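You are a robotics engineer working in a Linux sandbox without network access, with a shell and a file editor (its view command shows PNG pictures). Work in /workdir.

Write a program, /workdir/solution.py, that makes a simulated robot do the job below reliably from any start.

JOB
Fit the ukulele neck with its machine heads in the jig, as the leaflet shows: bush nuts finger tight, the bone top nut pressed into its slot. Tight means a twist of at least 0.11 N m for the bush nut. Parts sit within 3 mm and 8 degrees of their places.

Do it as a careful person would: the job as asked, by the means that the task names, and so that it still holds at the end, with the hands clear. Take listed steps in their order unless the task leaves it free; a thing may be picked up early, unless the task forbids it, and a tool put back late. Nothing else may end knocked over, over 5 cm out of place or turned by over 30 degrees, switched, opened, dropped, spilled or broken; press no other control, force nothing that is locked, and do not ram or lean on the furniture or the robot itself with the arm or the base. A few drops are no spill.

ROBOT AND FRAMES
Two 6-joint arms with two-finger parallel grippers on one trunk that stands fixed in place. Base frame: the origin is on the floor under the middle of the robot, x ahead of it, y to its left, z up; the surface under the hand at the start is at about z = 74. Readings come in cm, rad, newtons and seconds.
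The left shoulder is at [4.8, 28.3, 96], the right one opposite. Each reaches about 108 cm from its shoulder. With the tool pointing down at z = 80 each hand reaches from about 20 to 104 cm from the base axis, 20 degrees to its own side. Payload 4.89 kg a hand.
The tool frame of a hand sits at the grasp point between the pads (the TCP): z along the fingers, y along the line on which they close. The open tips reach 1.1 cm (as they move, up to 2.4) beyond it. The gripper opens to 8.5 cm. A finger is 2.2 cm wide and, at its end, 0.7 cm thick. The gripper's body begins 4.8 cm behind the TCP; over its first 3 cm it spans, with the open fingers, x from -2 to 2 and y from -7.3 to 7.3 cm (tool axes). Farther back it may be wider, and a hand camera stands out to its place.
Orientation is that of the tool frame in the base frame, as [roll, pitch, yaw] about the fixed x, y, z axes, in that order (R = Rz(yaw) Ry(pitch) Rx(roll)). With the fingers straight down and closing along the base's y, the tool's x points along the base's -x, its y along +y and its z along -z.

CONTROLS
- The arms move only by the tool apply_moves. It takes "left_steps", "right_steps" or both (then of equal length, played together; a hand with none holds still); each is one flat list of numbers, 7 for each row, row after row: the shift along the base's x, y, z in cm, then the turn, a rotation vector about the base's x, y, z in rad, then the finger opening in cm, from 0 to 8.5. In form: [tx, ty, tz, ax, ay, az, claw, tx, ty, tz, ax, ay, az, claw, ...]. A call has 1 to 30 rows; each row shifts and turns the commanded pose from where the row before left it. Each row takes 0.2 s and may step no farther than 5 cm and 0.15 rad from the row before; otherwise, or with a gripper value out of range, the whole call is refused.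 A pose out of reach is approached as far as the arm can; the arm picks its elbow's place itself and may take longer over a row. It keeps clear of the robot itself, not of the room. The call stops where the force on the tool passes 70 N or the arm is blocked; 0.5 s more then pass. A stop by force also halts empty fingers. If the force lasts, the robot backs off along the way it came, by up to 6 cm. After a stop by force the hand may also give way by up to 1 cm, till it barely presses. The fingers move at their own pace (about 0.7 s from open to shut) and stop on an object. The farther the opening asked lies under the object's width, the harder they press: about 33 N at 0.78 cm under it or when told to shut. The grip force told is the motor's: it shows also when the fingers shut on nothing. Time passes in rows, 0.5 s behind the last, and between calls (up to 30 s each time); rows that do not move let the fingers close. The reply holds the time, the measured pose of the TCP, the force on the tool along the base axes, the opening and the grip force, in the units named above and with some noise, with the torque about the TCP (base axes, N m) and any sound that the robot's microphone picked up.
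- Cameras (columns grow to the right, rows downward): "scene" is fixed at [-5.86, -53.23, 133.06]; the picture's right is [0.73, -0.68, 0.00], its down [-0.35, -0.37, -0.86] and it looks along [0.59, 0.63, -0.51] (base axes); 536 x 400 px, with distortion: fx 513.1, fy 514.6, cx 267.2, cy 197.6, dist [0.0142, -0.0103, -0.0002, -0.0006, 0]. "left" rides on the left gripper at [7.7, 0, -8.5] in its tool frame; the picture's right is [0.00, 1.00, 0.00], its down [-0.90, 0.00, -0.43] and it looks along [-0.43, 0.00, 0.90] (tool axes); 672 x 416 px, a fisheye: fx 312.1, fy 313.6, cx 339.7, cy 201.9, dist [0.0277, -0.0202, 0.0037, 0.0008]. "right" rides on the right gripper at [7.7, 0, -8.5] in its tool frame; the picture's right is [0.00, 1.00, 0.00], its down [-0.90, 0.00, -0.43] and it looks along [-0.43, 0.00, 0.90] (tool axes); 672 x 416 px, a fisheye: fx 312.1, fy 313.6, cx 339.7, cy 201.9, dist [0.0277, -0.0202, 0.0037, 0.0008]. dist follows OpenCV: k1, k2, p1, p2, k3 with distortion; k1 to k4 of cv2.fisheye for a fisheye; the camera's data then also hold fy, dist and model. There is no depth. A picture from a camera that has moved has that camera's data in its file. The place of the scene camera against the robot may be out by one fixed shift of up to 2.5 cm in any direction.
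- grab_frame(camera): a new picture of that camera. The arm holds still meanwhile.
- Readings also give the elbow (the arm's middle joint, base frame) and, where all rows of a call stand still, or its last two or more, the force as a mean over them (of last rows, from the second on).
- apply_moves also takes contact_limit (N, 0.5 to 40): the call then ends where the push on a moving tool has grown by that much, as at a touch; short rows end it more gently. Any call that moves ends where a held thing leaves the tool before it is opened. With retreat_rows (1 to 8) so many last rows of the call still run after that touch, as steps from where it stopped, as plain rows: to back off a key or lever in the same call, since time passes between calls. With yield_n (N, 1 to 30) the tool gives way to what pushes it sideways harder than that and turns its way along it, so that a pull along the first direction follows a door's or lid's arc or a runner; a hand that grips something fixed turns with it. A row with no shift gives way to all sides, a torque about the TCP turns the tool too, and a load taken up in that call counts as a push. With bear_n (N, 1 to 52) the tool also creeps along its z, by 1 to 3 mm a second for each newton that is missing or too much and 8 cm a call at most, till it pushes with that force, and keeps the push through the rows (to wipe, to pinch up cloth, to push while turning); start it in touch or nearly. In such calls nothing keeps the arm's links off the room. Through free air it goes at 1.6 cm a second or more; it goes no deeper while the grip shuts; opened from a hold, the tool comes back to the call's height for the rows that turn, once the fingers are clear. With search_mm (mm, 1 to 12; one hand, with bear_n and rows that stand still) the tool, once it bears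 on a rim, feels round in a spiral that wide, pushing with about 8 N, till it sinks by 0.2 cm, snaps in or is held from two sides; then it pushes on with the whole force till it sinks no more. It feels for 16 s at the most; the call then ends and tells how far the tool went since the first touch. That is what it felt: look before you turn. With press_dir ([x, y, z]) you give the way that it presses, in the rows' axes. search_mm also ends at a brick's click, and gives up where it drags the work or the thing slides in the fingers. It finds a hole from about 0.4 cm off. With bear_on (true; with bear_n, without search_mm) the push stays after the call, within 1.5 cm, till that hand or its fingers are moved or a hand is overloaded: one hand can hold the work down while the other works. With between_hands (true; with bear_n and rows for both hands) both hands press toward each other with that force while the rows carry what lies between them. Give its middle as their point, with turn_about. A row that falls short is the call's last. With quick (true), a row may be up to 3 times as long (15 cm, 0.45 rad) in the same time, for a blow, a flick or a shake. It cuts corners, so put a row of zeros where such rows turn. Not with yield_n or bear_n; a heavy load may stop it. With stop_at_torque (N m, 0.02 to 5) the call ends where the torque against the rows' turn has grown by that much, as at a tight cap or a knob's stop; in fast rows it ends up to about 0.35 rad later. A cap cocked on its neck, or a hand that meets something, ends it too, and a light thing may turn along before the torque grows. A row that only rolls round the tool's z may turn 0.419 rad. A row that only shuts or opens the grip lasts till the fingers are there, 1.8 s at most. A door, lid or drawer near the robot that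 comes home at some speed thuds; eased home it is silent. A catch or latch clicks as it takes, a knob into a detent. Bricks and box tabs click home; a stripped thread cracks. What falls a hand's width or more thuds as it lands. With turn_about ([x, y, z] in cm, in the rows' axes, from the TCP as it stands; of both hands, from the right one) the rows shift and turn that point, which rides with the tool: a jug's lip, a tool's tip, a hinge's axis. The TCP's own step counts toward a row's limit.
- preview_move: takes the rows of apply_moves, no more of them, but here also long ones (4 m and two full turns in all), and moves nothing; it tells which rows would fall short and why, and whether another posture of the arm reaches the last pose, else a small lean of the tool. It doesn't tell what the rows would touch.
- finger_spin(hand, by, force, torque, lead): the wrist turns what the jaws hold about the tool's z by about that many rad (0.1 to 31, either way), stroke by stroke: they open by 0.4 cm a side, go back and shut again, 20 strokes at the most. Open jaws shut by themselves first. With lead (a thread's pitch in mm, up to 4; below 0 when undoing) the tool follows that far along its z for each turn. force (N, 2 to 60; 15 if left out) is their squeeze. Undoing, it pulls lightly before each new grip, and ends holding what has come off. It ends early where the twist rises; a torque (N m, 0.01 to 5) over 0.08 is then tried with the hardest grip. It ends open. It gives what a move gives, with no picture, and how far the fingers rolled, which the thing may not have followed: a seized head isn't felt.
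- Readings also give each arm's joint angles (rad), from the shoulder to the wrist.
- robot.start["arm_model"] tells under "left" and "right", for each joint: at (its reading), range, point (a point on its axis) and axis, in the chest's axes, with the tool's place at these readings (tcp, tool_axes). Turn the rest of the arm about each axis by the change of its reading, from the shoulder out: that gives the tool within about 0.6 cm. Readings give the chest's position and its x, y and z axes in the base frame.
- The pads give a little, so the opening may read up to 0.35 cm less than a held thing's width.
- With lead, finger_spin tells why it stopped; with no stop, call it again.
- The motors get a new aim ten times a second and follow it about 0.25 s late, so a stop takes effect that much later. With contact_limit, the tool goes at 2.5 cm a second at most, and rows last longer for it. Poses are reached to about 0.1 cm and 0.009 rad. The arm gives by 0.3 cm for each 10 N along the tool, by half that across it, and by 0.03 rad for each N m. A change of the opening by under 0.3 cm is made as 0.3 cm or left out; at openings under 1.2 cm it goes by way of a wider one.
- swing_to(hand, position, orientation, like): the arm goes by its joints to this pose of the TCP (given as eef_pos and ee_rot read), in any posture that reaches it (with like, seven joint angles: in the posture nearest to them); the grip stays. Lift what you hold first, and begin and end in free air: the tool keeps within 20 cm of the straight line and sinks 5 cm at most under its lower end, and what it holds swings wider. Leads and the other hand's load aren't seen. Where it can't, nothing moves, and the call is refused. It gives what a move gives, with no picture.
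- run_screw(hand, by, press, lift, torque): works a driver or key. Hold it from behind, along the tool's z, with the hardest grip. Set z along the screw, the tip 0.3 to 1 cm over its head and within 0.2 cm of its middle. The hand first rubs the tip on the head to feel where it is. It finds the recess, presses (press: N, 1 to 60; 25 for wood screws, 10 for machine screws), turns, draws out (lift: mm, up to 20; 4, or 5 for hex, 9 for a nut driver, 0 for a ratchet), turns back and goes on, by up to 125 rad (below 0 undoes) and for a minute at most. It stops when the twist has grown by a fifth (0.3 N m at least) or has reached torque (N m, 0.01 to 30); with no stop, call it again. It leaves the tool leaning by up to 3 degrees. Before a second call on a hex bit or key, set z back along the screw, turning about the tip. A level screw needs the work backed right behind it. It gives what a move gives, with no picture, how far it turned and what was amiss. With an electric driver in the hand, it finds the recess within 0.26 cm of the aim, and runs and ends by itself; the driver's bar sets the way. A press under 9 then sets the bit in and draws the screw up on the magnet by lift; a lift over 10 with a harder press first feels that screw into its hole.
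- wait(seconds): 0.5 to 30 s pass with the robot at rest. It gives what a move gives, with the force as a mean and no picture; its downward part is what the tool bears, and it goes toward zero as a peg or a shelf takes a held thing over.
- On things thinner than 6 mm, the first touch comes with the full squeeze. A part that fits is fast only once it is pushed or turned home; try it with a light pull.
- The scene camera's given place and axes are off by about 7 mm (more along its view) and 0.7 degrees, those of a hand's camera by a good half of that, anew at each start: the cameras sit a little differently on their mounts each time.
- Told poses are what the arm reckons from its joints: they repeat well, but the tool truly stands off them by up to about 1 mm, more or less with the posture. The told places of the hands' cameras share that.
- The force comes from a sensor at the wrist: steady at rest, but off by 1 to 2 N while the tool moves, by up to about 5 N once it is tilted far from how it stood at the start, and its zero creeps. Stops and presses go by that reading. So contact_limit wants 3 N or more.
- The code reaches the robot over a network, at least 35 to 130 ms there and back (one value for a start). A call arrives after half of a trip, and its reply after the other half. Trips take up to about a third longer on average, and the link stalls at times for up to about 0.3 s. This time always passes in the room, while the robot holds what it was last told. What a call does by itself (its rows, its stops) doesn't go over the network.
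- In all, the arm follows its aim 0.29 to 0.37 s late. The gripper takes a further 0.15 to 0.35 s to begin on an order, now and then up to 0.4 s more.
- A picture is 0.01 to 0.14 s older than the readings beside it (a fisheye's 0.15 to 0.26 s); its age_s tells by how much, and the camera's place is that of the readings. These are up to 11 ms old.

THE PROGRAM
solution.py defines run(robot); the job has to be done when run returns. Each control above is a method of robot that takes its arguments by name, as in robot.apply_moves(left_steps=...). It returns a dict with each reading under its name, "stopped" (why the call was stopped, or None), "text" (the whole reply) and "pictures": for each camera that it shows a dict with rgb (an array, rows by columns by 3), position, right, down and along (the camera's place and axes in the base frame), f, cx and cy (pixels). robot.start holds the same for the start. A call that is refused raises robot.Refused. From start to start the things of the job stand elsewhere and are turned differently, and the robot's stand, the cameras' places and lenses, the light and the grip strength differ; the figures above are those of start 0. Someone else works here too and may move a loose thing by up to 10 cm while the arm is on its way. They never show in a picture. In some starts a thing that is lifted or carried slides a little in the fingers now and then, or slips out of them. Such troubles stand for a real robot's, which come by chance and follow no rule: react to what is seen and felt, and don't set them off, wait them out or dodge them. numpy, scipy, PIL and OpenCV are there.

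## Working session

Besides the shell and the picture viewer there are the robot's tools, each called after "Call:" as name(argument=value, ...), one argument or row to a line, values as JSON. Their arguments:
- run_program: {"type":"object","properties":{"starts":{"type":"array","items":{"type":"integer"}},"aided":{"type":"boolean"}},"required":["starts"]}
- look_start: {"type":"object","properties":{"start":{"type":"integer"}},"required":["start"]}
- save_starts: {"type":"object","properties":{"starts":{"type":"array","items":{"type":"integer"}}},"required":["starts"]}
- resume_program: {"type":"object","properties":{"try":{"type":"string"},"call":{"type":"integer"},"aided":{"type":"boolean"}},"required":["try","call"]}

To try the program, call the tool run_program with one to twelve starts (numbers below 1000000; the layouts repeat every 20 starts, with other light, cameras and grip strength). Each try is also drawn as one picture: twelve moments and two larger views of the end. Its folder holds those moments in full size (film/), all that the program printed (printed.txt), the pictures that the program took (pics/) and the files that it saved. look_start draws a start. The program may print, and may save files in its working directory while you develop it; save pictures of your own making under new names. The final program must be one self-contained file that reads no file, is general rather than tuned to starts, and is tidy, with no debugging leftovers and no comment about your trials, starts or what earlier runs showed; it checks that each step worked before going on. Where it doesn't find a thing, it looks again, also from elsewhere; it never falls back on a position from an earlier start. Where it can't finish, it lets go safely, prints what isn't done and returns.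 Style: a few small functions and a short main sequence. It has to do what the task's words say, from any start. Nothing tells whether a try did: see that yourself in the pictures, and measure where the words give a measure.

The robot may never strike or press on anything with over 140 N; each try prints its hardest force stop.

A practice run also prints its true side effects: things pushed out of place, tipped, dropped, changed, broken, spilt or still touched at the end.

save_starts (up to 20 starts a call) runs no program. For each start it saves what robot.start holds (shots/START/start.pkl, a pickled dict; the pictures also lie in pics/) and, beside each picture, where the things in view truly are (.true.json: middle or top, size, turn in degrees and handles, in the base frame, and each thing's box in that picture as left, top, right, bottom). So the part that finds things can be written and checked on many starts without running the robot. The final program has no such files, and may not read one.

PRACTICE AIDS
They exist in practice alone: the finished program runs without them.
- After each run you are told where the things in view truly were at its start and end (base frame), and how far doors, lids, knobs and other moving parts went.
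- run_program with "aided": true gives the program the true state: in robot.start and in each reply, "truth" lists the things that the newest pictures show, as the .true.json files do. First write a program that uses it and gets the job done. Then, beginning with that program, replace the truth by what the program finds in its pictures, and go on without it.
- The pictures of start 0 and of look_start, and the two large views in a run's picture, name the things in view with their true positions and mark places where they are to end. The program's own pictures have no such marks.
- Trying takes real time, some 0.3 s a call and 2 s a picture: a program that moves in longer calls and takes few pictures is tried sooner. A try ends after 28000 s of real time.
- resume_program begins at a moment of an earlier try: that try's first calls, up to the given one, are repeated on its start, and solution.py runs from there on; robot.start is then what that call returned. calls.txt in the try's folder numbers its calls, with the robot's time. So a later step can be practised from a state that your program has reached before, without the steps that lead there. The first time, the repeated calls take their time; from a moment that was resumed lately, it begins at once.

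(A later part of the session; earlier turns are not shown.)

```bash
cd /workdir; wc -l src/p*; cat an.sh; cat lg.sh; ./an.sh 052_start234 | tail -120 | cut -c1-220
```

```text
   96 src/p1_geom.py
   97 src/p2_models.py
  197 src/p3_view.py
  155 src/p4_hand.py
   56 src/p5_find.py
  205 src/p6_parts.py
  228 src/p7_job.py
  235 src/p8_neck.py
 1269 total
#!/bin/bash
# an.sh RUN [from] [to]: the unusual lines of a log
./lg.sh "$@" | grep -v -E "seated|INSPECT|search (inspect|check|camera|survey|locate_neck|fit_neck)|survey|take -> True|check_hold -> True|choose_grasp.*t180.0>,grip[0-9.]*,True\]|take_neck -> None|feel.*> -?0\.[01]" | sed -E 's/\[#[0-9#,]+\] \[[-0-9., ]+\] \[[0-9]+\] [0-9.]+ //; s/(feel [a-z]+) \[.*, (-?[0-9.]+) ?\] [0-9.]+/\1 \2/; s/ [0-9]+s\]/]/' | cut -c1-${W:-170}
#!/bin/bash
# lg.sh RUN [from] [to]: short log
awk -v a=${2:-0} -v b=${3:-99999} '{n=substr($1,2)+0; if(n>=a&&n<=b) print}' runs/$1*/log.txt | sed -E 's/array\(|\)//g; s/ +/ /g; s/\[ /[/g; s/ \]/]/g' | cut -c1-${W:-200}
[1085] choose_grasp -> [<[62.54 9.95 76.44] y150.7 t173.1>,<[0.2 0. 2.17] y-180.0 t78.0>,grip3.55,False]
[1089] weigh 0.2 0.23 -0.51
[1093] weigh 0.3 0.43 0.23
[1093] free_spot left -0.30 -> <[62.5 10. 74.] y150.5 t162.8>
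[1097] feel left -4. -> 1.46
[1100] set_down left bone nut -> None
[1113] locate bone nut -> [0.70,<[62.57 10.01 74.22] y-31.7 t97.8>]
[1113] choose_grasp -> [<[62.52 10.03 76.37] y150.4 t173.1>,<[0.2 -0. 2.14] y-180.0 t75.3>,grip3.55,False]
[1117] weigh -0.0 -0.14 0.23
[1121] weigh 0.5 0.56 -0.14
[1121] free_spot left -0.30 -> <[62.5 10. 74.] y150.5 t162.8>
[1125] feel left -4. -> 1.34
[1128] set_down left bone nut -> None
[1141] locate bone nut -> [0.65,<[62.46 10.01 74.27] y-37.8 t96.5>]
[1141] choose_grasp -> [<[62.39 10.01 76.44] y150.8 t173.1>,<[0.2 -0. 2.16] y-180.0 t76.6>,grip3.55,False]
[1145] weigh 0.1 0.34 -0.14
[1149] weigh 0.1 0.2 0.34
[1149] free_spot left -0.30 -> <[62.5 10. 74.] y150.5 t162.8>
[1153] feel left -4. -> 1.41
[1156] set_down left bone nut -> None
[1169] locate bone nut -> [0.69,<[62.56 10.01 74.3] y-25.2 t96.7>]
[1169] choose_grasp -> [<[62.52 10.05 76.46] y150.6 t173.1>,<[0.2 -0. 2.15] y-180.0 t76.4>,grip3.55,False]
[1173] weigh -0.3 -0.2 0.34
[1177] weigh 0.6 0.47 -0.2
[1177] free_spot left -0.30 -> <[62.5 10. 74.] y150.5 t162.8>
[1181] feel left -4. -> 1.31
[1184] set_down left bone nut -> None
[1197] locate bone nut -> [0.66,<[62.51 10.08 74.24] y-32.3 t97.6>]
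[1197] choose_grasp -> [<[62.46 10.09 76.39] y150.4 t173.1>,<[0.2 0. 2.14] y-180.0 t75.6>,grip3.55,False]
[1203] weigh 0.2 0.02 -0.2
[1207] weigh 0.5 0.45 0.02
[1207] free_spot left -0.30 -> <[62.5 10. 74.] y150.5 t162.8>
[1211] feel left -4. -> 1.39
[1214] set_down left bone nut -> None
[1227] locate bone nut -> [0.69,<[62.55 10.03 74.33] y-36.6 t98.7>]
[1227] choose_grasp -> [<[62.48 10.02 76.48] y150.1 t173.0>,<[0.2 0. 2.14] y-180.0 t74.4>,grip3.55,False]
[1231] weigh -0.3 -0.12 0.02
[1235] weigh 0.2 0.39 -0.12
[1235] free_spot left -0.30 -> <[62.5 10. 74.] y150.5 t162.8>
[1239] feel left -4. -> 1.39
[1242] set_down left bone nut -> None
[1255] locate bone nut -> [0.67,<[62.58 9.93 74.27] y-31.7 t97.5>]
[1255] choose_grasp -> [<[62.52 9.95 76.42] y150.6 t173.1>,<[0.2 0. 2.14] y-180.0 t75.6>,grip3.55,False]
[1259] weigh -0.3 -0.32 -0.12
[1263] weigh 0.4 0.4 -0.32
[1263] free_spot left -0.30 -> <[62.5 10. 74.] y150.5 t162.8>
[1267] feel left -4. -> 1.46
[1270] set_down left bone nut -> None
[1283] locate bone nut -> [0.68,<[62.5 10.02 74.24] y-30.0 t97.0>]
[1283] choose_grasp -> [<[62.45 10.05 76.39] y150.4 t173.1>,<[0.2 0. 2.14] y-180.0 t76.2>,grip3.55,False]
[1287] weigh -0.4 -0.25 -0.32
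[1291] weigh 0.4 0.39 -0.25
[1291] free_spot left -0.30 -> <[62.5 10. 74.] y150.5 t162.8>
[1295] feel left -4. -> 1.36
[1298] set_down left bone nut -> None
[1311] locate bone nut -> [0.71,<[62.43 10.03 74.29] y-33.2 t98.1>]
[1311] choose_grasp -> [<[62.37 10.04 76.44] y150.4 t173.1>,<[0.2 0. 2.14] y-180.0 t75.0>,grip3.55,False]
[1316] weigh 0.2 0.22 -0.25
[1320] weigh 0.1 0.25 0.22
[1320] free_spot left -0.30 -> <[62.5 10. 74.] y150.5 t162.8>
[1324] feel left -4. -> 1.32
[1327] set_down left bone nut -> None
[1340] locate bone nut -> [0.71,<[62.6 10. 74.26] y-31.2 t96.6>]
[1340] choose_grasp -> [<[62.54 10.02 76.42] y150.2 t173.1>,<[0.2 0. 2.15] y-180.0 t76.5>,grip3.55,False]
[1344] weigh 0.1 0.25 0.22
[1348] weigh 0.2 0.46 0.25
[1348] free_spot left -0.30 -> <[62.5 10. 74.] y150.5 t162.8>
[1352] feel left -4. -> 1.37
[1355] set_down left bone nut -> None
[1368] locate bone nut -> [0.65,<[62.43 10.02 74.28] y-29.2 t96.2>]
[1368] choose_grasp -> [<[62.38 10.05 76.44] y150.7 t173.1>,<[0.2 0. 2.15] y-180.0 t76.9>,grip3.55,False]
[1372] weigh -0.5 -0.31 0.25
[1376] weigh 0.3 0.28 -0.31
[1376] free_spot left -0.30 -> <[62.5 10. 74.] y150.5 t162.8>
[1380] feel left -4. -> 1.33
[1383] set_down left bone nut -> None
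[1396] locate bone nut -> [0.69,<[62.54 9.98 74.27] y-35.3 t98.4>]
[1396] choose_grasp -> [<[62.48 9.98 76.41] y149.8 t173.1>,<[0.2 0. 2.14] y-180.0 t74.7>,grip3.55,False]
[1400] weigh -0.1 0.02 -0.31
[1404] weigh 0.3 0.19 0.02
[1404] free_spot left -0.30 -> <[62.5 10. 74.] y150.5 t162.8>
[1408] feel left -4. -> 1.43
[1411] set_down left bone nut -> None
[1424] locate bone nut -> [0.65,<[62.65 10.04 74.23] y-35.7 t94.4>]
[1424] choose_grasp -> [<[62.76 9.96 76.41] y150.3 t173.1>,<[0.4 0. 2.15] y-180.0 t78.7>,grip3.55,False]
[1428] weigh -0.1 -0.38 0.02
[1432] weigh 0.6 0.34 -0.38
[1432] free_spot left -0.30 -> <[62.5 10. 74.] y150.5 t162.8>
[1436] feel left -4. -> 1.39
[1439] set_down left bone nut -> None
[1452] locate bone nut -> [0.64,<[62.49 10.02 74.26] y-24.3 t97.3>]
[1452] choose_grasp -> [<[62.45 10.06 76.42] y151.0 t173.1>,<[0.2 0. 2.15] y-180.0 t75.8>,grip3.55,False]
[1456] weigh 0.1 -0.07 -0.38
[1460] weigh 0.3 0.21 -0.07
[1460] free_spot left -0.30 -> <[62.5 10. 74.] y150.5 t162.8>
[1464] feel left -4. -> 1.45
[1467] set_down left bone nut -> None
[1480] locate bone nut -> [0.68,<[62.54 9.97 74.29] y-30.3 t98.6>]
[1480] choose_grasp -> [<[62.49 10. 76.43] y150.0 t173.1>,<[0.2 -0. 2.13] y-180.0 t74.5>,grip3.55,False]
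[1484] weigh -0.3 -0.09 -0.07
[1488] weigh 0.4 0.56 -0.09
[1488] free_spot left -0.30 -> <[62.5 10. 74.] y150.5 t162.8>
[1492] feel left -4. -> 1.31
[1495] set_down left bone nut -> None
[1508] locate bone nut -> [0.65,<[62.46 10.02 74.26] y-34.3 t97.9>]
[1508] choose_grasp -> [<[62.4 10.03 76.41] y150.3 t173.1>,<[0.2 -0. 2.14] y-180.0 t75.3>,grip3.55,False]
[1512] weigh -0.3 -0.36 -0.09
[1516] weigh 0.8 0.8 -0.36
[1516] free_spot left -0.30 -> <[62.5 10. 74.] y150.5 t162.8>
[1520] feel left -4. -> 1.37
[1523] set_down left bone nut -> None
[1536] locate bone nut -> [0.71,<[62.53 10.03 74.25] y-31.7 t97.6>]
[1536] choose_grasp -> [<[62.47 10.05 76.4] y150.4 t173.1>,<[0.2 0. 2.14] y-180.0 t75.5>,grip3.55,False]
[1540] weigh -0.1 -0.23 -0.36
[1544] weigh 1.0 0.89 -0.23
[1544] free_spot left -0.30 -> <[62.5 10. 74.] y150.5 t162.8>
[1548] feel left -4. -> 1.38
[1551] set_down left bone nut -> None
[1551] PRINT Not done: bone nut into its slot; measure
[1554] END real 5794
```

```bash
cd /workdir; cat src/p1_geom.py src/p2_models.py src/p3_view.py
```

```text
"""Fits machine heads, neck, washers, bush nuts and bone nut together in the headstock jig.

Lengths are in cm, angles in rad. Each part is known by an edge model, which is fitted to
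pictures of the hand cameras; each camera is first calibrated on its own fingers.
"""
from dataclasses import dataclass
from functools import cached_property, partial
from itertools import chain, product

import cv2
import numpy as np
from scipy import ndimage
from scipy.spatial.transform import Rotation

X, Y, Z = np.eye(3)
PI = np.pi


# ---------------------------------------------------------------- geometry

def turn(vector):
    return Rotation.from_rotvec(vector).as_matrix()


def turn_of(matrix):
    return Rotation.from_matrix(matrix).as_rotvec()


def norm(v):
    return np.linalg.norm(v, axis=-1)


def unit(v):
    return v / (norm(v)[..., None] + 1e-12)


def wrap(angle, period=2 * PI):
    return (angle + period / 2) % period - period / 2


def bearing(v):
    return np.arctan2(v[1], v[0])


def between(a, b):
    """The angle between two unit vectors."""
    return np.arccos(np.clip(a @ b, -1, 1))


def righted(R):
    """The axes R, turned the shortest way until their z points up."""
    return turn(unit(np.cross(R[:, 2], Z)) * between(R[:, 2], Z)) @ R


def at_height(p, z):
    return np.array([p[0], p[1], z])


def span(half, step):
    return np.arange(-round(half / step), round(half / step) + 1) * step


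def circle(count):
    return np.arange(count) * 2 * PI / count


class Pose:
    def __init__(self, p=(0, 0, 0), R=np.eye(3)):
        self.p, self.R = np.array(p, float), np.array(R, float)

    def __call__(self, points):
        return np.asarray(points) @ self.R.T + self.p

    def __mul__(self, other):
        return Pose(self(other.p), self.R @ other.R)

    def __add__(self, shift):
        return Pose(self.p + shift, self.R)

    @property
    def inverse(self):
        return Pose(-self.p @ self.R, self.R.T)

    @property
    def up(self):
        return self.R[:, 2]

    @property
    def yaw(self):
        return bearing(self.R[:, 0])

    @property
    def tilt(self):
        return between(self.up, Z)


# ---------------------------------------------------------------- edge models
# A model is an array with a row for each edge point: place, direction, the normals of the two
# faces that meet there, and when it shows.

ALWAYS, AS_OUTLINE, FACING_UP = range(3)


def line(a, b, n1=Z, n2=Z, gap=0.15, shows=ALWAYS):
    a, b = np.array(a, float), np.array(b, float)
    count = max(1, round(norm(b - a) / gap))
    return np.array([[*(a + (b - a) * (k + 0.5) / count), *unit(b - a), *n1, *n2, shows]
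                     for k in range(count)])


def face(corners, z, gap=0.15, side=1):
    """The rim of a flat figure, seen from above (or from below, with side -1)."""
    points = [at_height(c, z) for c in corners]
    return np.vstack([line(a, b, side * Z, side * Z, gap) for a, b in zip(points, points[1:] + points[:1])])


def prism(corners, low, high, gap=0.15, rims=(0, 1)):
    points = np.array([at_height(c, 0) for c in corners])
    nexts = np.roll(points, -1, 0)
    normals = unit(np.cross(nexts - points, Z))
    edges = []
    for a, b, n, before in zip(points, nexts, normals, np.roll(normals, 1, 0)):
        edges.append(line(a + low * Z, a + high * Z, n, before, gap, AS_OUTLINE if n @ before > 0.7 else ALWAYS))
        for rim in rims:
            z, cap = ((low, -Z), (high, Z))[rim]
            edges.append(line(a + z * Z, b + z * Z, cap, n, gap))
    return np.vstack(edges)


def ring(radius, sides=20, x=0, y=0):
    return [(x + radius * np.cos(a), y + radius * np.sin(a)) for a in circle(sides)]


def box(half_x, half_y, x=0, y=0):
    return [(x + half_x * i, y + half_y * j) for i, j in ((-1, -1), (1, -1), (1, 1), (-1, 1))]


def moved(model, pose):
    return np.hstack([pose(model[:, :3]), *(model[:, i:i + 3] @ pose.R.T for i in (3, 6, 9)), model[:, 12:]])


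def showing(shows, *models):
    model = np.vstack(models)
    model[:, 12] = shows
    return model


def mirror_block(half):
    """A polished block: its sides mirror the table, so that only the upper face stands out."""
    axes = [np.roll(np.eye(3), k, 1) for k in range(3)]
    return showing(FACING_UP, *(moved(face(box(*(half @ R)[:2]), side * (half @ R)[2], side=side), Pose(R=R))
                                for R in axes for side in (1, -1)))


def pillow(radii, stretch):
    """The outline of an ellipsoid that is drawn out along y."""
    rows = []
    for ahead, up in product(circle(24) + PI / 24, span(1.4, 0.2)):
        normal = turn(ahead * Z) @ (np.cos(up), 0, np.sin(up))
        point = radii * normal + stretch * np.sign(normal[1]) * Y
        east, north = unit(np.cross(Z, normal)), unit(Z - normal[2] * normal)
        for along, across in ((east, 0.1 * north), (north, PI / 24 * np.cos(up) * east)):
            rows.append([*point, *unit(along * radii), *(normal + across) / radii, *(normal - across) / radii, AS_OUTLINE])
    return np.array(rows)


def walls(corners, height_x, height_y):
    """The outline of upright walls; those that face along x and along y differ in height."""
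    points = [at_height(c, 0) for c in corners]
    return np.vstack([line(a + h * Z, b + h * Z, Z if h else -Z, unit(np.cross(b - a, Z)), 0.2, AS_OUTLINE)
                      for a, b in zip(points, points[1:] + points[:1])
                      for h in (0, height_x if a[0] == b[0] else height_y)])


# Jig and neck: x runs toward the heel from the middle of the four pockets or holes.
GRID = [np.array([x, y, 0]) for x, y in box(2.6, 2.1)]
JIG = np.vstack([walls(box(1.145, 1.14, x, y)[::-1], 0.7, 0.33) for x, y, _ in GRID] + [walls(box(4.98, 3.98), 0.7, 0.55)])
HEADSTOCK = [(5.99, 2.09), (4.41, 3.5), (-4.55, 3.5), (-5.95, 0), (-4.55, -3.5), (4.41, -3.5), (5.99, -2.09)]
NECK = np.vstack([line((*a, 0), (*b, 0), gap=0.25) for a, b in zip(HEADSTOCK, HEADSTOCK[1:])]
                 + [face(ring(0.495, 20, x, y), 0) for x, y, _ in GRID]
                 + [face(box(0.445, 1.76, 5.49), 0.6, 0.25), face([(6.6, -1.8), (35.6, -2.3), (35.6, 2.3), (6.6, 1.8)], 0.94, 0.3)]
                 + [face(ring(0.257, 12, x), 0.94) for x in (16.5, 20.14, 24.86, 27.58, 31.11)])
# Machine head: x runs along the key from the middle of its underside.
HEAD = np.vstack([moved(mirror_block(np.array((0.98, 0.98, 0.46))), Pose(0.54 * Z)),
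                  prism(ring(0.47), 1.2, 2.9, rims=()), prism(ring(0.28), 3.2, 4.45, rims=(1,)),
                  moved(prism(ring(0.133, 20, -0.66, -0.49), 1.3, 2.6, rims=()), Pose(R=turn(PI / 2 * Y))),
                  moved(pillow(np.array((0.65, 0.6, 0.365)), 0.335), Pose((3.285, -0.49, 0.68)))])
NUT = np.vstack([prism(ring(0.927, 6), -0.44, 0.44), face(ring(0.495), 0.44), face(ring(0.495), -0.44, side=-1)])
WASHER = np.vstack([prism(ring(0.95, 32), -0.1, 0.1, rims=(1,)), face(ring(0.52), 0.1),
                    face(ring(0.95, 32), -0.1, side=-1), face(ring(0.52), -0.1, side=-1)])
BONE = prism(box(0.29, 1.79), -0.55, 0.55)


# ---------------------------------------------------------------- pictures and fitting

def tip_length(width):
    """How far the fingertips reach beyond the TCP at an opening."""
    return 5.7 * np.sqrt(1 - ((width - 1.2) / 11.4) ** 2) - 3.27


# Tints, less that of the table.
BARE, WOODS = (0, 0), [(-0.07, -0.085), (-0.11, -0.17), (-0.2, -0.17)]
GREY, RED, DARK, GREEN = (-0.3, -0.44), (0.13, -0.2), (-0.15, -0.42), (-0.65, -0.15)
STEEL, BRASS, IVORY = [(-0.27, -0.42)], np.linspace((-0.23, -0.08), (0, 0.3), 8), [(-0.24, -0.35)]


def tints(rgb):
    """Colours without their brightness: log(red / green) and log(green / blue)."""
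    return -np.diff(np.log(cv2.GaussianBlur(rgb.astype(np.float32), (0, 0), 0.8) + 4))


def likeness(colours, *wanted, spread=0.07):
    return np.nan_to_num(np.exp(-0.5 * np.min([norm(colours - tint) for tint in wanted], 0) ** 2 / spread ** 2))


def table_tint(pictures):
    """The commonest warm colour in pictures of the table."""
    colours = np.vstack([tints(picture["rgb"])[::3, ::3].reshape(-1, 2) for picture in pictures])
    counts, *bins = np.histogram2d(*colours.T, 80, ((0.15, 0.55), (0.3, 0.7)))
    return [edges[i] for edges, i in zip(bins, np.unravel_index(ndimage.gaussian_filter(counts, 3).argmax(), counts.shape))]


class View:
    """A hand camera's picture, with the poses of camera and tool."""

    def __init__(self, picture, camera, tool=None, width=None, balance=0):
        self.rgb, self.camera, self.tool, self.width, self.balance = picture["rgb"], camera, tool, width, balance
        self.focal = np.array([picture["f"], picture["fy"]])
        self.centre = np.array([picture["cx"], picture["cy"]])
        self.lens = [*picture["dist"][::-1], 1]
        self.size = np.array(self.rgb.shape[1::-1])
        lab = cv2.cvtColor(self.rgb.astype(np.float32) / 255, cv2.COLOR_RGB2Lab)
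        self.image = cv2.GaussianBlur(lab * np.float32([1, 1.3, 1.3]), (0, 0), 0.7)

    def project(self, points):
        q = (points - self.camera.p) @ self.camera.R
        radius = norm(q[..., :2]) + 1e-9
        angle = np.arctan2(radius, q[..., 2])
        return self.centre + self.focal * q[..., :2] * (angle * np.polyval(self.lens, angle ** 2) / radius)[..., None]

    def sample(self, pixels, image=None):
        pixels = pixels.astype(np.float32)
        return cv2.remap(self.image if image is None else image, pixels[..., 0], pixels[..., 1], cv2.INTER_CUBIC)

    def lightness(self, points):
        return self.sample(self.project(points[None]))[0, :, 0]

    def sees(self, points):
        """Which points lie in the picture and not behind the gripper."""
        pixels = self.project(points)
        seen = (pixels > 6).all(-1) & (pixels < self.size - 6).all(-1) & (norm(pixels - self.centre) < 320)
        if self.tool is None:
            return seen
        eye, tip, half = self.tool.inverse(self.camera.p), tip_length(self.width), self.width / 2
        blocks = np.array([((-1.15, half - 0.04, -9), (1.15, half + 0.8, tip + 0.03)),
                           ((-0.9, half + 0.5, -9), (0.9, half + 1.5, tip - 0.7)),
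                           ((-2.1, max(half - 1.5, 0), -9), (2.1, half + 4.5, tip - 3.7)), ((-3.8, 0, -9), (3.8, 7, -6.3))])
        walls = np.float32(np.vstack([blocks, blocks * (1, -1, 1)]) - eye).T[..., None]
        reach = walls / np.float32(self.tool.inverse(points) - eye + 1e-9).T[:, None, None]
        return seen & (reach.min(1).max(0) > np.minimum(reach.max(1).min(0), 1)).all(0)

    def edges(self, model, pose):
        """The model's visible edge points, their pixels and the unit normals in the picture."""
        to_eye = unit(pose.inverse(self.camera.p) - model[:, :3])
        first, second = ((to_eye * model[:, i:i + 3]).sum(1) > 0 for i in (6, 9))
        upward = model[:, 6:9] @ (self.tool.up @ pose.R) < -0.6 if self.tool else True
        model = model[np.choose(model[:, 12].astype(int), (first | second, first ^ second, first & upward))]
        model = model[self.sees(pose(model[:, :3]))]
        points = pose(model[:, :3])
        pixels = self.project(points)
        along = self.project(points + 0.01 * model[:, 3:6] @ pose.R.T) - pixels
        length = norm(along) * norm(points - self.camera.p) / (0.01 * self.focal[0])
        return points, pixels, unit(along)[:, ::-1] * (1, -1), np.minimum(length, 1)

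    def nearest_edge(self, pixels, normals, reach):
        """Along each normal, the offset of the likeliest edge (pixels) and its contrast."""
        steps = span(reach + 1, 0.5)
        across = pixels[:, None] + steps[:, None] * normals[:, None]
        profile = sum(self.sample(across + k * normals[:, None, ::-1] * (1, -1)) for k in (-1, 0, 1)) / 3
        slope = norm(profile[:, 2:] - profile[:, :-2])
        before, here, after = slope[:, :-2], slope[:, 1:-1], slope[:, 2:]
        merit = (here >= np.maximum(before, after)) * np.sqrt(here) * np.exp(-0.5 * (steps[2:-2] / reach) ** 2)
        best = np.arange(len(pixels)), merit.argmax(1)
        fine = 0.25 * (after - before)[best] / (2 * here - before - after + 1e-6)[best]
        return steps[2:-2][best[1]] + np.clip(fine, -0.25, 0.25), here[best] * (merit[best] > 0)

    @cached_property
    def edge_maps(self):
        """For eight directions, how clearly an edge runs across each pixel (0 to 255)."""
        dx, dy = (cv2.Sobel(self.image, -1, *order) / 8 for order in ((1, 0), (0, 1)))
        xx, xy, yy = ((a * b) @ np.ones(3, np.float32) for a, b in ((dx, dx), (dx, dy), (dy, dy)))
        power = xx + yy + 1e-6
        maps = [(xx * c * c + 2 * xy * c * s + yy * s * s) / power for c, s in np.float32(ring(1, 16)[:8])]
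        return np.uint8([cv2.dilate(255 * m ** 3 * power / (power + CONTRAST ** 2), np.ones((3, 3))) + 0.5 for m in maps])

    @cached_property
    def cues(self):
        """For each pixel: its tint, how unlike table and wood that is, and how far edges run all ways round it."""
        colours = tints(self.rgb) - np.float32(self.balance)
        edges = np.array([cv2.GaussianBlur(m / np.float32(255), (0, 0), 6) for m in self.edge_maps])
        busy = (edges + np.roll(edges, 1, 0) + np.roll(edges, -1, 0)).min(0)
        return np.float16(np.dstack([colours, 1 - likeness(colours, BARE, *WOODS), busy]))

    def cues_at(self, points):
        """The cues where the points show, or NaN for those out of sight."""
        cues, seen = np.full((len(points), 4), np.nan, np.float32), self.sees(points)
        column, row = np.rint(self.project(points[seen])).astype(int).T
        cues[seen] = self.cues[row, column]
        return cues


CONTRAST = 3.0
FREE = (1, 1, 1, 0.5, 0.5, 0.5)
LEVEL = (1, 1, 1, 0.001, 0.001, 0.5)


def fit(model, pose, views, give=FREE, reaches=(4, 3, 2, 2)):
    """Pulls the model onto the edges in the views; `give` is how far each freedom may yield."""
    start = pose
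    for reach in reaches:
        rows, offsets, weights = [np.zeros((0, 6))], [[]], [[]]
        for view in views:
            points, pixels, normals, length = view.edges(model, pose)
            if len(points):
                offset, contrast = view.nearest_edge(pixels, normals, reach)
                slope = ((view.project(points[:, None] + 0.01 * np.eye(3)) - pixels[:, None]) * normals[:, None]).sum(-1)
                rows.append(100 * np.hstack([slope, np.cross(points - pose.p, slope)]))
                offsets.append(offset)
                weights.append(length * contrast ** 2 / (contrast ** 2 + CONTRAST ** 2))
        rows, offsets, weights = map(np.concatenate, (rows, offsets, weights))
        stiffness, step = 1 / np.square(give), np.zeros(6)
        drift = np.r_[pose.p - start.p, turn_of(pose.R @ start.R.T)]
        for scale in (reach, reach / 2, reach / 4, reach / 4):
            w = weights / (1 + ((offsets - rows @ step) / scale) ** 2)
            step = np.linalg.solve(rows.T * w @ rows + np.diag(stiffness), rows.T * w @ offsets - stiffness * drift)
        pose = Pose(pose.p + step[:3], turn(step[3:]) @ pose.R)
    return pose


def match(model, pose, views):
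    """The share of the model's visible edges that the views bear out."""
    found, total = 0, 10
    for view in views:
        points, pixels, normals, length = view.edges(model, pose)
        if len(points):
            offset, contrast = view.nearest_edge(pixels, normals, 2)
            found += length @ (np.exp(-0.5 * (offset / 0.8) ** 2) * contrast ** 2 / (contrast ** 2 + CONTRAST ** 2))
            total += length.sum()
    return found / total


def search(model, views, poses, shifts, give=FREE, keep=6):
    """Tries the model in these poses with all the shifts, refines the best and gives (match, pose)."""
    trials = []
    for pose in poses:
        votes, total = np.zeros(len(shifts)), 10
        for view in views:
            _, pixels, normals, length = view.edges(model, pose)
            direction = np.rint(np.arctan2(normals[:, 1], normals[:, 0]) * 8 / PI).astype(int) % 8
            index = direction * view.size.prod() + np.rint(pixels).astype(int) @ (1, view.size[0])
            slides = np.rint(view.project(pose.p + shifts) - view.project(pose.p)).astype(int) @ (1, view.size[0])
            votes += view.edge_maps.take(slides[:, None] + index, mode="clip") @ length
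            total += length.sum()
        trials.append((votes.max() / total, pose + shifts[votes.argmax()]))
    trials.sort(key=lambda trial: -trial[0])
    poses = [fit(model, pose, views, give) for _, pose in trials[:keep]]
    return max(((match(model, pose, views), pose) for pose in poses), key=lambda trial: trial[0])


def shifts(half_xy, step, heights=(0,)):
    return np.array(list(product(span(half_xy, step), span(half_xy, step), heights)))


FINGERS = np.vstack([line(np.multiply(a, (1, side, 1)), np.multiply(b, (1, side, 1)), X, X, 0.1) for side in (1, -1)
                     for a, b in (((1.087, 4.40, 0.818), (1.087, 4.86, 0.818)),
                                  ((0.75, 4.272, 1.120), (-0.75, 4.272, 1.112)),
                                  ((-1.096, 4.272, 0.6), (-1.078, 4.272, -2.4)),
                                  ((1.088, 4.429, 0.6), (1.106, 4.429, -2.4)),
                                  ((1.088, 4.942, 0.6), (1.106, 4.942, -2.4)),
                                  ((1.107, 4.48, -2.623), (1.107, 4.87, -2.623)))])


def camera_mount(pictures, told):
    """The camera's true pose on the tool, from where the open fingers show in its pictures."""
    view = View(dict(pictures[0], rgb=np.median([p["rgb"] for p in pictures], 0)), told)
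    guesses = [Pose(p) for p in shifts(1.2, 0.3, span(1.2, 0.3))]
    _, fingers = search(FINGERS, [view], guesses, shifts(0.14, 0.07), (1, 1, 1, 0.02, 0.02, 0.02), 12)
    return fit(FINGERS, fingers, [view], (1, 1, 1, 0.1, 0.1, 0.1), (2, 2, 2)).inverse * told
```

```bash
cd /workdir; cat src/p4_hand.py src/p5_find.py src/p6_parts.py
```

```text
# ---------------------------------------------------------------- the hands

OPEN = 8.5
TABLE = 74.0
HOVER = 84.0
REACH = 85.5
WRIST = 2.85
ROLL = 0.41
STILL = np.zeros(6)


class Setback(Exception):
    """Something went wrong that a fresh look and another try may mend."""


def pointing(yaw, pitch=0):
    """The tool's axes with the fingers down and, at yaw 0, the camera on the robot's side; pitch raises the camera."""
    return turn(yaw * Z) @ turn((PI + pitch) * Y)


class Hand:
    def __init__(self, robot, side):
        self.robot, self.side, self.claw, self.sounds = robot, side, OPEN, ""
        self.base = at_height(robot.start["arm_model"][side]["point"][0], 0)
        self.note(robot.start)
        self.first = robot.start["pictures"][side]
        axes = Rotation.from_matrix(np.transpose([self.first[axis] for axis in ("right", "down", "along")]))
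        self.mount = self.pose.inverse * Pose(self.first["position"], axes.as_matrix())
        self.balance = self.held = self.kind = self.tare = None

    def note(self, reply):
        self.reply, self.parked = reply, False
        self.sounds += "".join(line for line in reply["text"].splitlines() if line.startswith("heard"))
        self.pose = Pose(reply[f"{self.side}_eef_pos"], Rotation.from_euler("xyz", reply[f"{self.side}_ee_rot"]).as_matrix())
        self.width = reply[f"{self.side}_grip_width"]

    @property
    def holds(self):
        return self.width > self.claw + 0.17

    def distance(self, point):
        return norm((point - self.base)[..., :2])

    def heading(self, point):
        return bearing(point - self.base)

    def wrist(self, pose):
        """The last joint's turn from its middle at a tool pose."""
        return wrap(bearing(pose.R[:, 1]) - PI / 2 - self.heading(pose.p))

    def handiest(self, poses):
        return min(poses, key=lambda pose: abs(self.wrist(pose)))

    def rows(self, rows, **options):
        for i in range(0, len(rows), 30):
            steps = [float(v) for row in rows[i:i + 30] for v in (*row, self.claw)]
            self.note(self.robot.apply_moves(**{f"{self.side}_steps": steps}, **options))
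            if self.reply["stopped"]:
                if not options or "left the tool" in self.reply["stopped"]:
                    raise Setback(self.reply["stopped"])
                return

    def go(self, target, step=4.5, swing=0.145, rest=0, roll=False, **options):
        """Moves straight to the target, turning the way round that the wrist allows."""
        first, last = (self.heading(pose.p) + self.wrist(pose) for pose in (self.pose, target))
        start = turn(-first * Z) @ self.pose.R
        lean = turn_of(turn(-last * Z) @ target.R @ start.T)
        rolls = int((self.wrist(target) - self.wrist(self.pose)) / ROLL) * (roll and self.pose.tilt > PI - 0.02)
        first += rolls * ROLL
        count = int(max(norm(target.p - self.pose.p) / step, (abs(last - first) + norm(lean)) / swing)) + 1
        axes = [turn((first + (last - first) * k) * Z) @ turn(lean * k) @ start for k in np.linspace(0, 1, count + 1)]
        rows = [np.r_[(target.p - self.pose.p) / count, turn_of(b @ a.T)] for a, b in zip(axes, axes[1:])]
        self.rows([np.r_[0, 0, 0, np.sign(rolls) * ROLL * Z]] * abs(rolls) + rows + [STILL] * rest, **options)

    def settle(self, target, within=0.04):
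        """Moves to the target and corrects until the tool stands over it closely."""
        self.go(target, 1, rest=2)
        for _ in range(8):
            askew = norm(turn_of(target.R @ self.pose.R.T)) > 0.011
            if norm((target.p - self.pose.p)[:2]) < within and not askew:
                break
            self.go(Pose(self.pose.p + 0.7 * (target.p - self.pose.p), target.R if askew else self.pose.R), rest=1)

    def rise(self, height):
        if self.pose.p[2] < height - 0.5:
            self.go(Pose(at_height(self.pose.p, height), self.pose.R), 1.5)

    def travel(self, target):
        """Goes up to the target's height, if it is below that, and then across."""
        self.rise(target.p[2])
        self.go(target, rest=2, roll=True)

    def feel(self, shift, step=0.15, limit=3):
        """Moves gently by the shift and tells how much of it a touch has cut off."""
        target = self.pose + shift
        for _ in range(2):
            self.go(target, step, contact_limit=limit)
            short = (target.p - self.pose.p) @ unit(shift)
            if short < norm(shift) - 0.1:
                break
        return short

    def grip(self, claw):
        self.claw = claw
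        self.rows([STILL] * 2)

    def weigh(self):
        self.rows([STILL] * 4)
        return -self.reply[f"{self.side}_mean force"][2]

    def spin(self, angle, torque):
        """Turns a nut with a thread of 1 mm; true if that ended at the torque."""
        self.note(self.robot.finger_spin(hand=self.side, by=angle, force=15, torque=torque, lead=float(np.sign(angle))))
        return "torque" in (self.reply["stopped"] or "")

    def let_go(self, gap=1.2):
        self.held = None
        self.grip(min(self.width + gap, OPEN))
        self.draw_back()

    def draw_back(self):
        """Leaves along the fingers, goes up and opens wide with the next move."""
        self.go(self.pose + -3.5 * self.pose.up, 0.7)
        self.rise(HOVER)
        self.claw = OPEN

    def park(self):
        if not self.parked:
            self.travel(Pose((45, 1.2 * self.base[1], 98), pointing(0)))
        self.parked = True

    def picture(self):
        return self.robot.grab_frame(camera=self.side)["pictures"][self.side]

    def look_from(self, poses):
        """Views from these tool poses; the first ones also serve to calibrate the camera."""
        pictures, tools = [], []
        for pose in poses:
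            self.travel(pose)
            pictures.append(self.picture())
            tools.append(self.pose)
        if self.balance is None:
            self.mount, self.balance = camera_mount(pictures + [self.first], self.mount), table_tint(pictures)
        return [View(picture, tool * self.mount, tool, self.width, self.balance) for picture, tool in zip(pictures, tools)]

    def hover(self, point, height=HOVER):
        """Three views from all round a point."""
        turns = np.sign(self.wrist(self.pose) + 1e-9) * np.array([2.1, 0, -2.1])
        return self.look_from([Pose(at_height(point, height), pointing(self.heading(point) + yaw)) for yaw in turns])

    def look_inside(self):
        """A view in the tool's frame."""
        return View(self.picture(), self.mount, Pose(), self.width)


# ---------------------------------------------------------------- finding things

CELL = 0.25
CELLS = np.stack(np.meshgrid(np.arange(22, 92, CELL), np.arange(-62, 58, CELL), 0, indexing="ij"), -1)[:, :, 0]


def chart(views, z):
    """The table from above: for each cell, the mean cues at height z in the four nearest views."""
    points = CELLS.reshape(-1, 3) + z * Z
    distances = np.array([norm(points - view.camera.p) for view in views], np.float32)
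    cues = np.full((*distances.shape, 4), np.nan, np.float16)
    for layer, near, view in zip(cues, distances < 42, views):
        layer[near] = view.cues_at(points[near])
    order = np.argsort(np.where(np.isnan(cues[..., 0]), np.inf, distances), 0)[:4]
    cues = np.ma.masked_invalid(np.take_along_axis(cues, order[..., None], 0)).mean(0)
    return np.float32(cues.filled((9, 9, 1, 0))).reshape(*CELLS.shape[:2], 4)


def find_pattern(views, z, patches):
    """Where patches (outline, tint) lie best on the chart, as a pose; later ones cover earlier ones."""
    colours, trials = chart(views, z)[::2, ::2, :2], []
    maps = [np.float32(likeness(colours, tint, spread=0.13)) for _, tint in patches]
    half = int(max(norm(np.array(corners)).max() for corners, _ in patches) / (2 * CELL)) + 1
    for yaw in span(PI, PI / 60):
        stencil = np.zeros((2 * half + 1,) * 2, np.uint8)
        for k, (corners, _) in enumerate(patches, 1):
            cv2.fillPoly(stencil, [np.int32(np.rint(corners @ turn(yaw * Z)[1::-1, :2].T / (2 * CELL)) + half)], k)
        score = sum(cv2.filter2D(m, -1, np.float32(stencil == k) / (stencil == k).sum(), borderType=cv2.BORDER_CONSTANT)
                    for k, m in enumerate(maps, 1))
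        trials.append((score.max() / len(maps), Pose(CELLS[::2, ::2].reshape(-1, 3)[score.argmax()] + z * Z, turn(yaw * Z))))
    return max(trials, key=lambda trial: trial[0])[1]


def nearest(views, point, count=4):
    return sorted((view for view in views if view.sees(point[None])[0]), key=lambda view: norm(view.camera.p - point))[:count]


def find_jig(views):
    return find_pattern(views, TABLE + 1.5, [(box(8, 5.3), WOODS[2]), (box(4.9, 3.9), GREY), (box(1.5, 2.5, 33.5), GREEN)])


def find_neck(views):
    return find_pattern(views, TABLE + 3, [(HEADSTOCK, RED), (box(9, 1.6, 16), DARK)])


def blobs(views, heights):
    """Points, clearest first, where something small lies."""
    levels = []
    for z in heights:
        cues = chart(views, z)
        small = cv2.morphologyEx(cues[..., 2], cv2.MORPH_TOPHAT, cv2.getStructuringElement(cv2.MORPH_ELLIPSE, (13, 13)))
        levels.append(cv2.GaussianBlur(small, (0, 0), 0.5 / CELL) + 0.4 * cues[..., 3])
    level = np.max(levels, 0)
    peaks = (level == ndimage.maximum_filter(level, 7)) & (level > 0.25)
    points = CELLS[peaks] + np.take(heights, np.argmax(levels, 0)[peaks])[:, None] * Z
    return points[np.argsort(-level[peaks])]
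# ---------------------------------------------------------------- the small parts

def spins(count, alike=1):
    return [turn(angle / alike * Z) for angle in circle(count)]


def leanings(step, most):
    """Rotations that lean the z axis all ways, up to an angle."""
    return [turn(angle * at_height(axis, 0)) for angle in np.arange(step, most + 1e-6, step)
            for axis in ring(1, round(2 * PI * np.sin(angle) / step))]


def products(*turns):
    return [np.linalg.multi_dot(factors) for factors in product(*turns)]


@dataclass
class Grip:
    pose: Pose              # the held point and the tool's axes, in the part's frame
    width: float
    depth: float            # how far the fingertips should pass that point
    shallowest: float       # and how far they must
    cost: float = 0
    fits: bool = True       # whether the part can be fitted in this grip
    aside: float = 0        # how far from that point the middle of the pads should lie
    play: float = 0.8       # and how much that may vary
    shut: float = 0         # the opening to ask for
    grounded: bool = False  # whether the fingertips must bear on the ground


@dataclass(eq=False)
class Kind:
    name: str
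    model: np.ndarray
    least: float            # the match that counts as seen
    tint: tuple             # its tints, and how far it may stray from them
    upright: list           # the rotations in which it is sought first
    fallen: list            # and all the others
    grips: list
    seats: list             # its places on the jig or the neck
    slack: float            # how far above these it may come to rest
    turns: int = 1          # how many turns about its axis leave it alike
    two_sided: bool = False
    steady: float = 0.35    # the tilt from which it falls back upright
    radius: float = 1.2     # how far from a blob its origin may lie


HEADS = Kind("machine head", HEAD, least=0.38, tint=(STEEL, 0.2), upright=spins(60),
             fallen=products(spins(36), leanings(0.3, 0.3) + [turn(a * axis) for a in (1.57, 1.85) for axis in (X, -X, -Y)]),
             grips=[Grip(Pose(2.5 * Z, pointing(PI + a)), 0.95, 1.2, 0.15, 0.1 * a * a, abs(a) < 1.6) for a in wrap(circle(24))],
             seats=[Pose(p, turn(np.sign(p[1]) * PI / 2 * Z)) for p in GRID], slack=0.22)
WASHERS = Kind("washer", WASHER, least=0.45, tint=(STEEL, 0.12), upright=spins(1), fallen=leanings(PI / 14, PI / 2),
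               grips=[Grip(Pose(R=pointing(a)), 1.8, 0.28, 0.22, 0.5 * np.sin(a) ** 2, play=0.4, shut=1.2) for a in circle(24)]
               + [Grip(Pose(R=pointing(a, 0.6)), 1.8, 0.1, -0.3, 0.6, aside=1.17, play=0, shut=1.45, grounded=True) for a in circle(24)],
               seats=[Pose(p + 0.1 * Z) for p in GRID], slack=0.38, turns=12, two_sided=True, steady=1.0)
NUTS = Kind("bush nut", NUT, least=0.4, tint=(BRASS, 0.07), upright=spins(6, 6),
            fallen=products(leanings(PI / 10, PI / 2), spins(3, 6)),
            grips=[Grip(Pose(R=pointing(a)), 1.65, 0.3, -0.15, 0.3 * abs(np.sin(3 * a))) for a in circle(36)],
            seats=[Pose(p + 0.64 * Z) for p in GRID], slack=0.85, turns=12, two_sided=True, steady=0.7)
BONES = Kind("bone nut", BONE, least=0.52, tint=(IVORY, 0.08), upright=spins(30, 2),
             fallen=products(spins(24, 2), [turn(a * X) for a in span(0.4, 0.2)], [np.eye(3), turn(PI / 2 * Y)]),
             grips=[Grip(Pose(R=turn(roll * Y) @ pointing(a + yaw)), *rest) for a in circle(2) for roll, yaw, *rest in (
                 (0, PI / 2, 0.58, -0.15, -0.33), (0, 0, 3.55, 0.4, -0.05, 0, False, 0, 1),
                 (PI / 2, PI / 2, 1.1, 0.2, -0.05, 1, False), (-PI / 2, PI / 2, 1.1, 0.2, -0.05, 1, False))],
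             seats=[Pose((6.27, 0, 0.85))], slack=0.26, turns=2, radius=2)
FLIP = Pose(R=turn(PI * Y))


def wrong_colour(kind, pose, views):
    """How far the colour inside a part's outline is from what it should be."""
    inside = pose(0.76 * kind.model[norm(kind.model[:, :3]) > 0.75, :3])
    cues = np.ma.median(np.ma.masked_invalid(np.vstack([view.cues_at(inside) for view in views])), 0).filled(9)
    too_dark = kind is BONES and np.median([view.lightness(inside) / view.image[..., 0].mean() for view in views]) < 0.95
    return max(0, norm(cues[:2] - kind.tint[0]).min() - kind.tint[1]) + 0.2 * too_dark


def notches(bone, views):
    """The evidence that the bone's string notches, which show as dark lines or nicks, lie in the top of this pose."""
    if bone.up[2] < -0.5:
        return 0
    across = (-0.15, 0, 0.15) if bone.up[2] > 0.5 else (0.29 * np.sign(bone.R[2, 0]),)
    marks = np.array([(x, y, 0.5) for x in across for y in (-1.35, -0.45, 0.45, 1.35)])
    lights = np.array([[view.lightness(bone(marks + y * Y)).mean() for y in span(0.3, 0.05)] for view in views])
    return np.max(1 - lights[:, 4:-4].min(1) / lights[:, [0, 1, -2, -1]].mean(1)) - 0.03


def locate(kind, views, place, turns, radius):
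    """The best match of such a part about a place, and its pose."""
    around = shifts(radius, 0.15, span(0.9, 0.3))
    quality, pose = search(kind.model, views, [Pose(place, R) for R in turns], around[around[:, 2] + place[2] > TABLE - 0.3])
    if kind is not HEADS and pose.up[2] < 0:
        pose = pose * FLIP
    if pose.tilt < 0.3:
        level = fit(kind.model, Pose(pose.p, righted(pose.R)), views, LEVEL)
        if pose.tilt < 0.1 or match(kind.model, level, views) > quality - 0.1:
            pose = level
    if kind is BONES:
        pose = max(pose, pose * FLIP, key=lambda way: notches(way, views))
    return quality - 1.5 * wrong_colour(kind, pose, views), pose


def sightings(kind, views, leads):
    """Places where such a part may lie, and whether it shows clearly: first upright ones, then the likeliest others."""
    clear, trials, told = kind.least + 0.12, [], []
    for turns, least in ((kind.upright, clear), (kind.fallen, kind.least - 0.05)):
        trials += [locate(kind, nearest(views, lead), lead, turns, kind.radius) for lead in leads]
        for quality, pose in sorted(trials, key=lambda trial: -trial[0]):
            if quality > least and len(told) < 12 and all(norm(pose.p - other) > 1 for other in told):
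                told.append(pose.p)
                yield pose.p, quality > clear


def seated(kind, views, seat):
    """The part's pose if one sits in this seat."""
    turns = kind.upright if kind.turns > 2 else spins(1)
    quality, pose = search(kind.model, views, [seat * Pose(R=R) for R in turns], shifts(0.3, 0.1, span(0.9, 0.15)), LEVEL)
    off = seat.inverse * pose
    if (quality - wrong_colour(kind, pose, views) > kind.least and norm(off.p[:2]) < 0.3 and -0.3 < off.p[2] < kind.slack
            and (kind.turns > 2 or abs(off.yaw) < 0.14)):
        return pose


# ---------------------------------------------------------------- choosing a grasp

PITCHES = (-0.3, 1.22)
RIDGE = TABLE + 1.7
SURFACES = (([BARE], 0), (WOODS, TABLE + 0.95), ([RED], TABLE + 3.5), ([DARK], TABLE + 4.7))


def over_jig(bench, points):
    return (abs(bench.jig.inverse(points)[..., :2] - (14.6, 0)) < (22.9, 5.5)).all(-1)


def on_ridge(bench, kind, part):
    """Whether this is a washer that lies on its narrow ridge, with its rim free."""
    return kind is WASHERS and abs(part.p[2] - RIDGE) < 0.35 and part.tilt < 0.2 and not over_jig(bench, part.p)


def shell(width):
    """Points on the outside of fingers, knuckles, body and camera, in the tool's frame."""
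    tip, half = tip_length(width), width / 2
    profile = [(0, 0), (0.4, 0), (0.8, 0), *product((0, 0.7, 1.4), (0.8, 1.5, 2.2))]
    points = ([(x, half + y, tip - z) for x in span(1.5, 0.5) for y, z in profile]
              + [(x, half + y, tip - z) for x in (-2, 0, 2) for y in (2, 4.5) for z in (3.7, 6)]
              + [(x, y, z) for x in (-3.8, 6, 10) for y in (1, 3) for z in (-7.5, -11)])
    return np.vstack([points, np.multiply(points, (1, -1, 1))])


def clash(bench, tools, widths, views):
    """For each tool pose, how much of the hand would lie in something.

    A point is free where some view shows a known surface behind it and below it, unless that is one of
    the washers' ridges. Above the things on the table all is free, but for the leaflet behind the jig."""
    points = np.vstack([tool(shell(width)) for tool, width in zip(tools, widths)])
    free = 1.0 * (points[:, 2] > TABLE + 7.8)
    for view in views:
        low = free < 0.8
        colours = view.cues_at(points[low])[:, :2]
        for known, top in SURFACES:
            free[low] = np.maximum(free[low], likeness(colours, *known) * (points[low, 2] > top))
    for ridge in bench.ridges:
        free *= (abs((points - ridge) @ bench.jig.R) > (0.6, 1.55, 9)).any(1) | (points[:, 2] > RIDGE)
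    _, y, z = bench.jig.inverse(points).T
    free *= (z > 0) | ~over_jig(bench, points)
    leaflet = y > 7.1 + 0.5 * z
    return ((1 - free) ** 4 + leaflet).reshape(len(tools), -1).sum(1)


def release_pitch(held):
    """The tool's pitch that brings a held part nearest to upright, and the tilt that is left."""
    wanted = np.arctan2(held.up[0], -held.up[2]) if abs(held.up[1]) < 0.7 else 0
    pitch = np.clip(wanted, *PITCHES)
    return pitch, between(pointing(0, pitch) @ held.up, Z)


def grasps(kind, part, raised):
    """All the ways to take a part, as (cost, tool pose, grip, whether it can be fitted so)."""
    points = part(kind.model[:, :3])
    floor = points[:, 2].min() + 0.08 - 0.6 * raised
    for way, grip in product([part, part * FLIP][:1 + kind.two_sided], kind.grips):
        if raised and grip.grounded:
            continue
        aligned = way * grip.pose
        lean, roll = np.arctan2(aligned.R[2, 0], -aligned.R[2, 2]), abs(aligned.R[2, 1])
        level = min(abs(lean), way.tilt) < 0.2
        pitches = [lean] * int(-0.4 < lean < 0.8) + ([0.6] if level else [-0.45, -0.25, -0.12, 0])
        for pitch, offset in product(pitches if roll < 0.5 else [], span(grip.play, 0.2)):
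            R = aligned.R @ turn((pitch - lean) * Y)
            middle = aligned.p + (grip.aside + offset) * R[:, 0]
            corner = 1.1 * abs(R[2, 0]) + (grip.width / 2 + 1) * roll
            depth = min(grip.depth, (middle[2] - corner - floor) / -R[2, 2])
            if depth > grip.shallowest and way.tilt < (1.8 if kind.two_sided else 4):
                tool = Pose(middle + (depth - tip_length(grip.width)) * R[:, 2], R)
                release, tilt = release_pitch(tool.inverse * way)
                down = -pointing(0, release)[2]
                inside = tool.inverse(points) - tip_length(grip.width) * Z
                fall = 1.1 * abs(down[0]) - (inside @ down).max()
                x, y, z = inside.T
                in_the_way = np.any((abs(y) > grip.width / 2 + 0.15) & (abs(x) < 1.3 + 0.9 * (z < -3.5)) & (z < 0.2))
                fits = grip.fits and pitch == lean and abs(offset) < 0.5
                cost = (grip.cost + 0.6 * offset ** 2 + 4 * roll ** 2 + 3 * max(0, grip.shallowest + 0.2 - depth)
                        + 2 * min(tilt / kind.steady, 1.3) ** 2 + max(0, fall) + 2 * in_the_way + level * abs(pitch - lean))
                yield cost, tool, tool.inverse * way, grip, fits
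```

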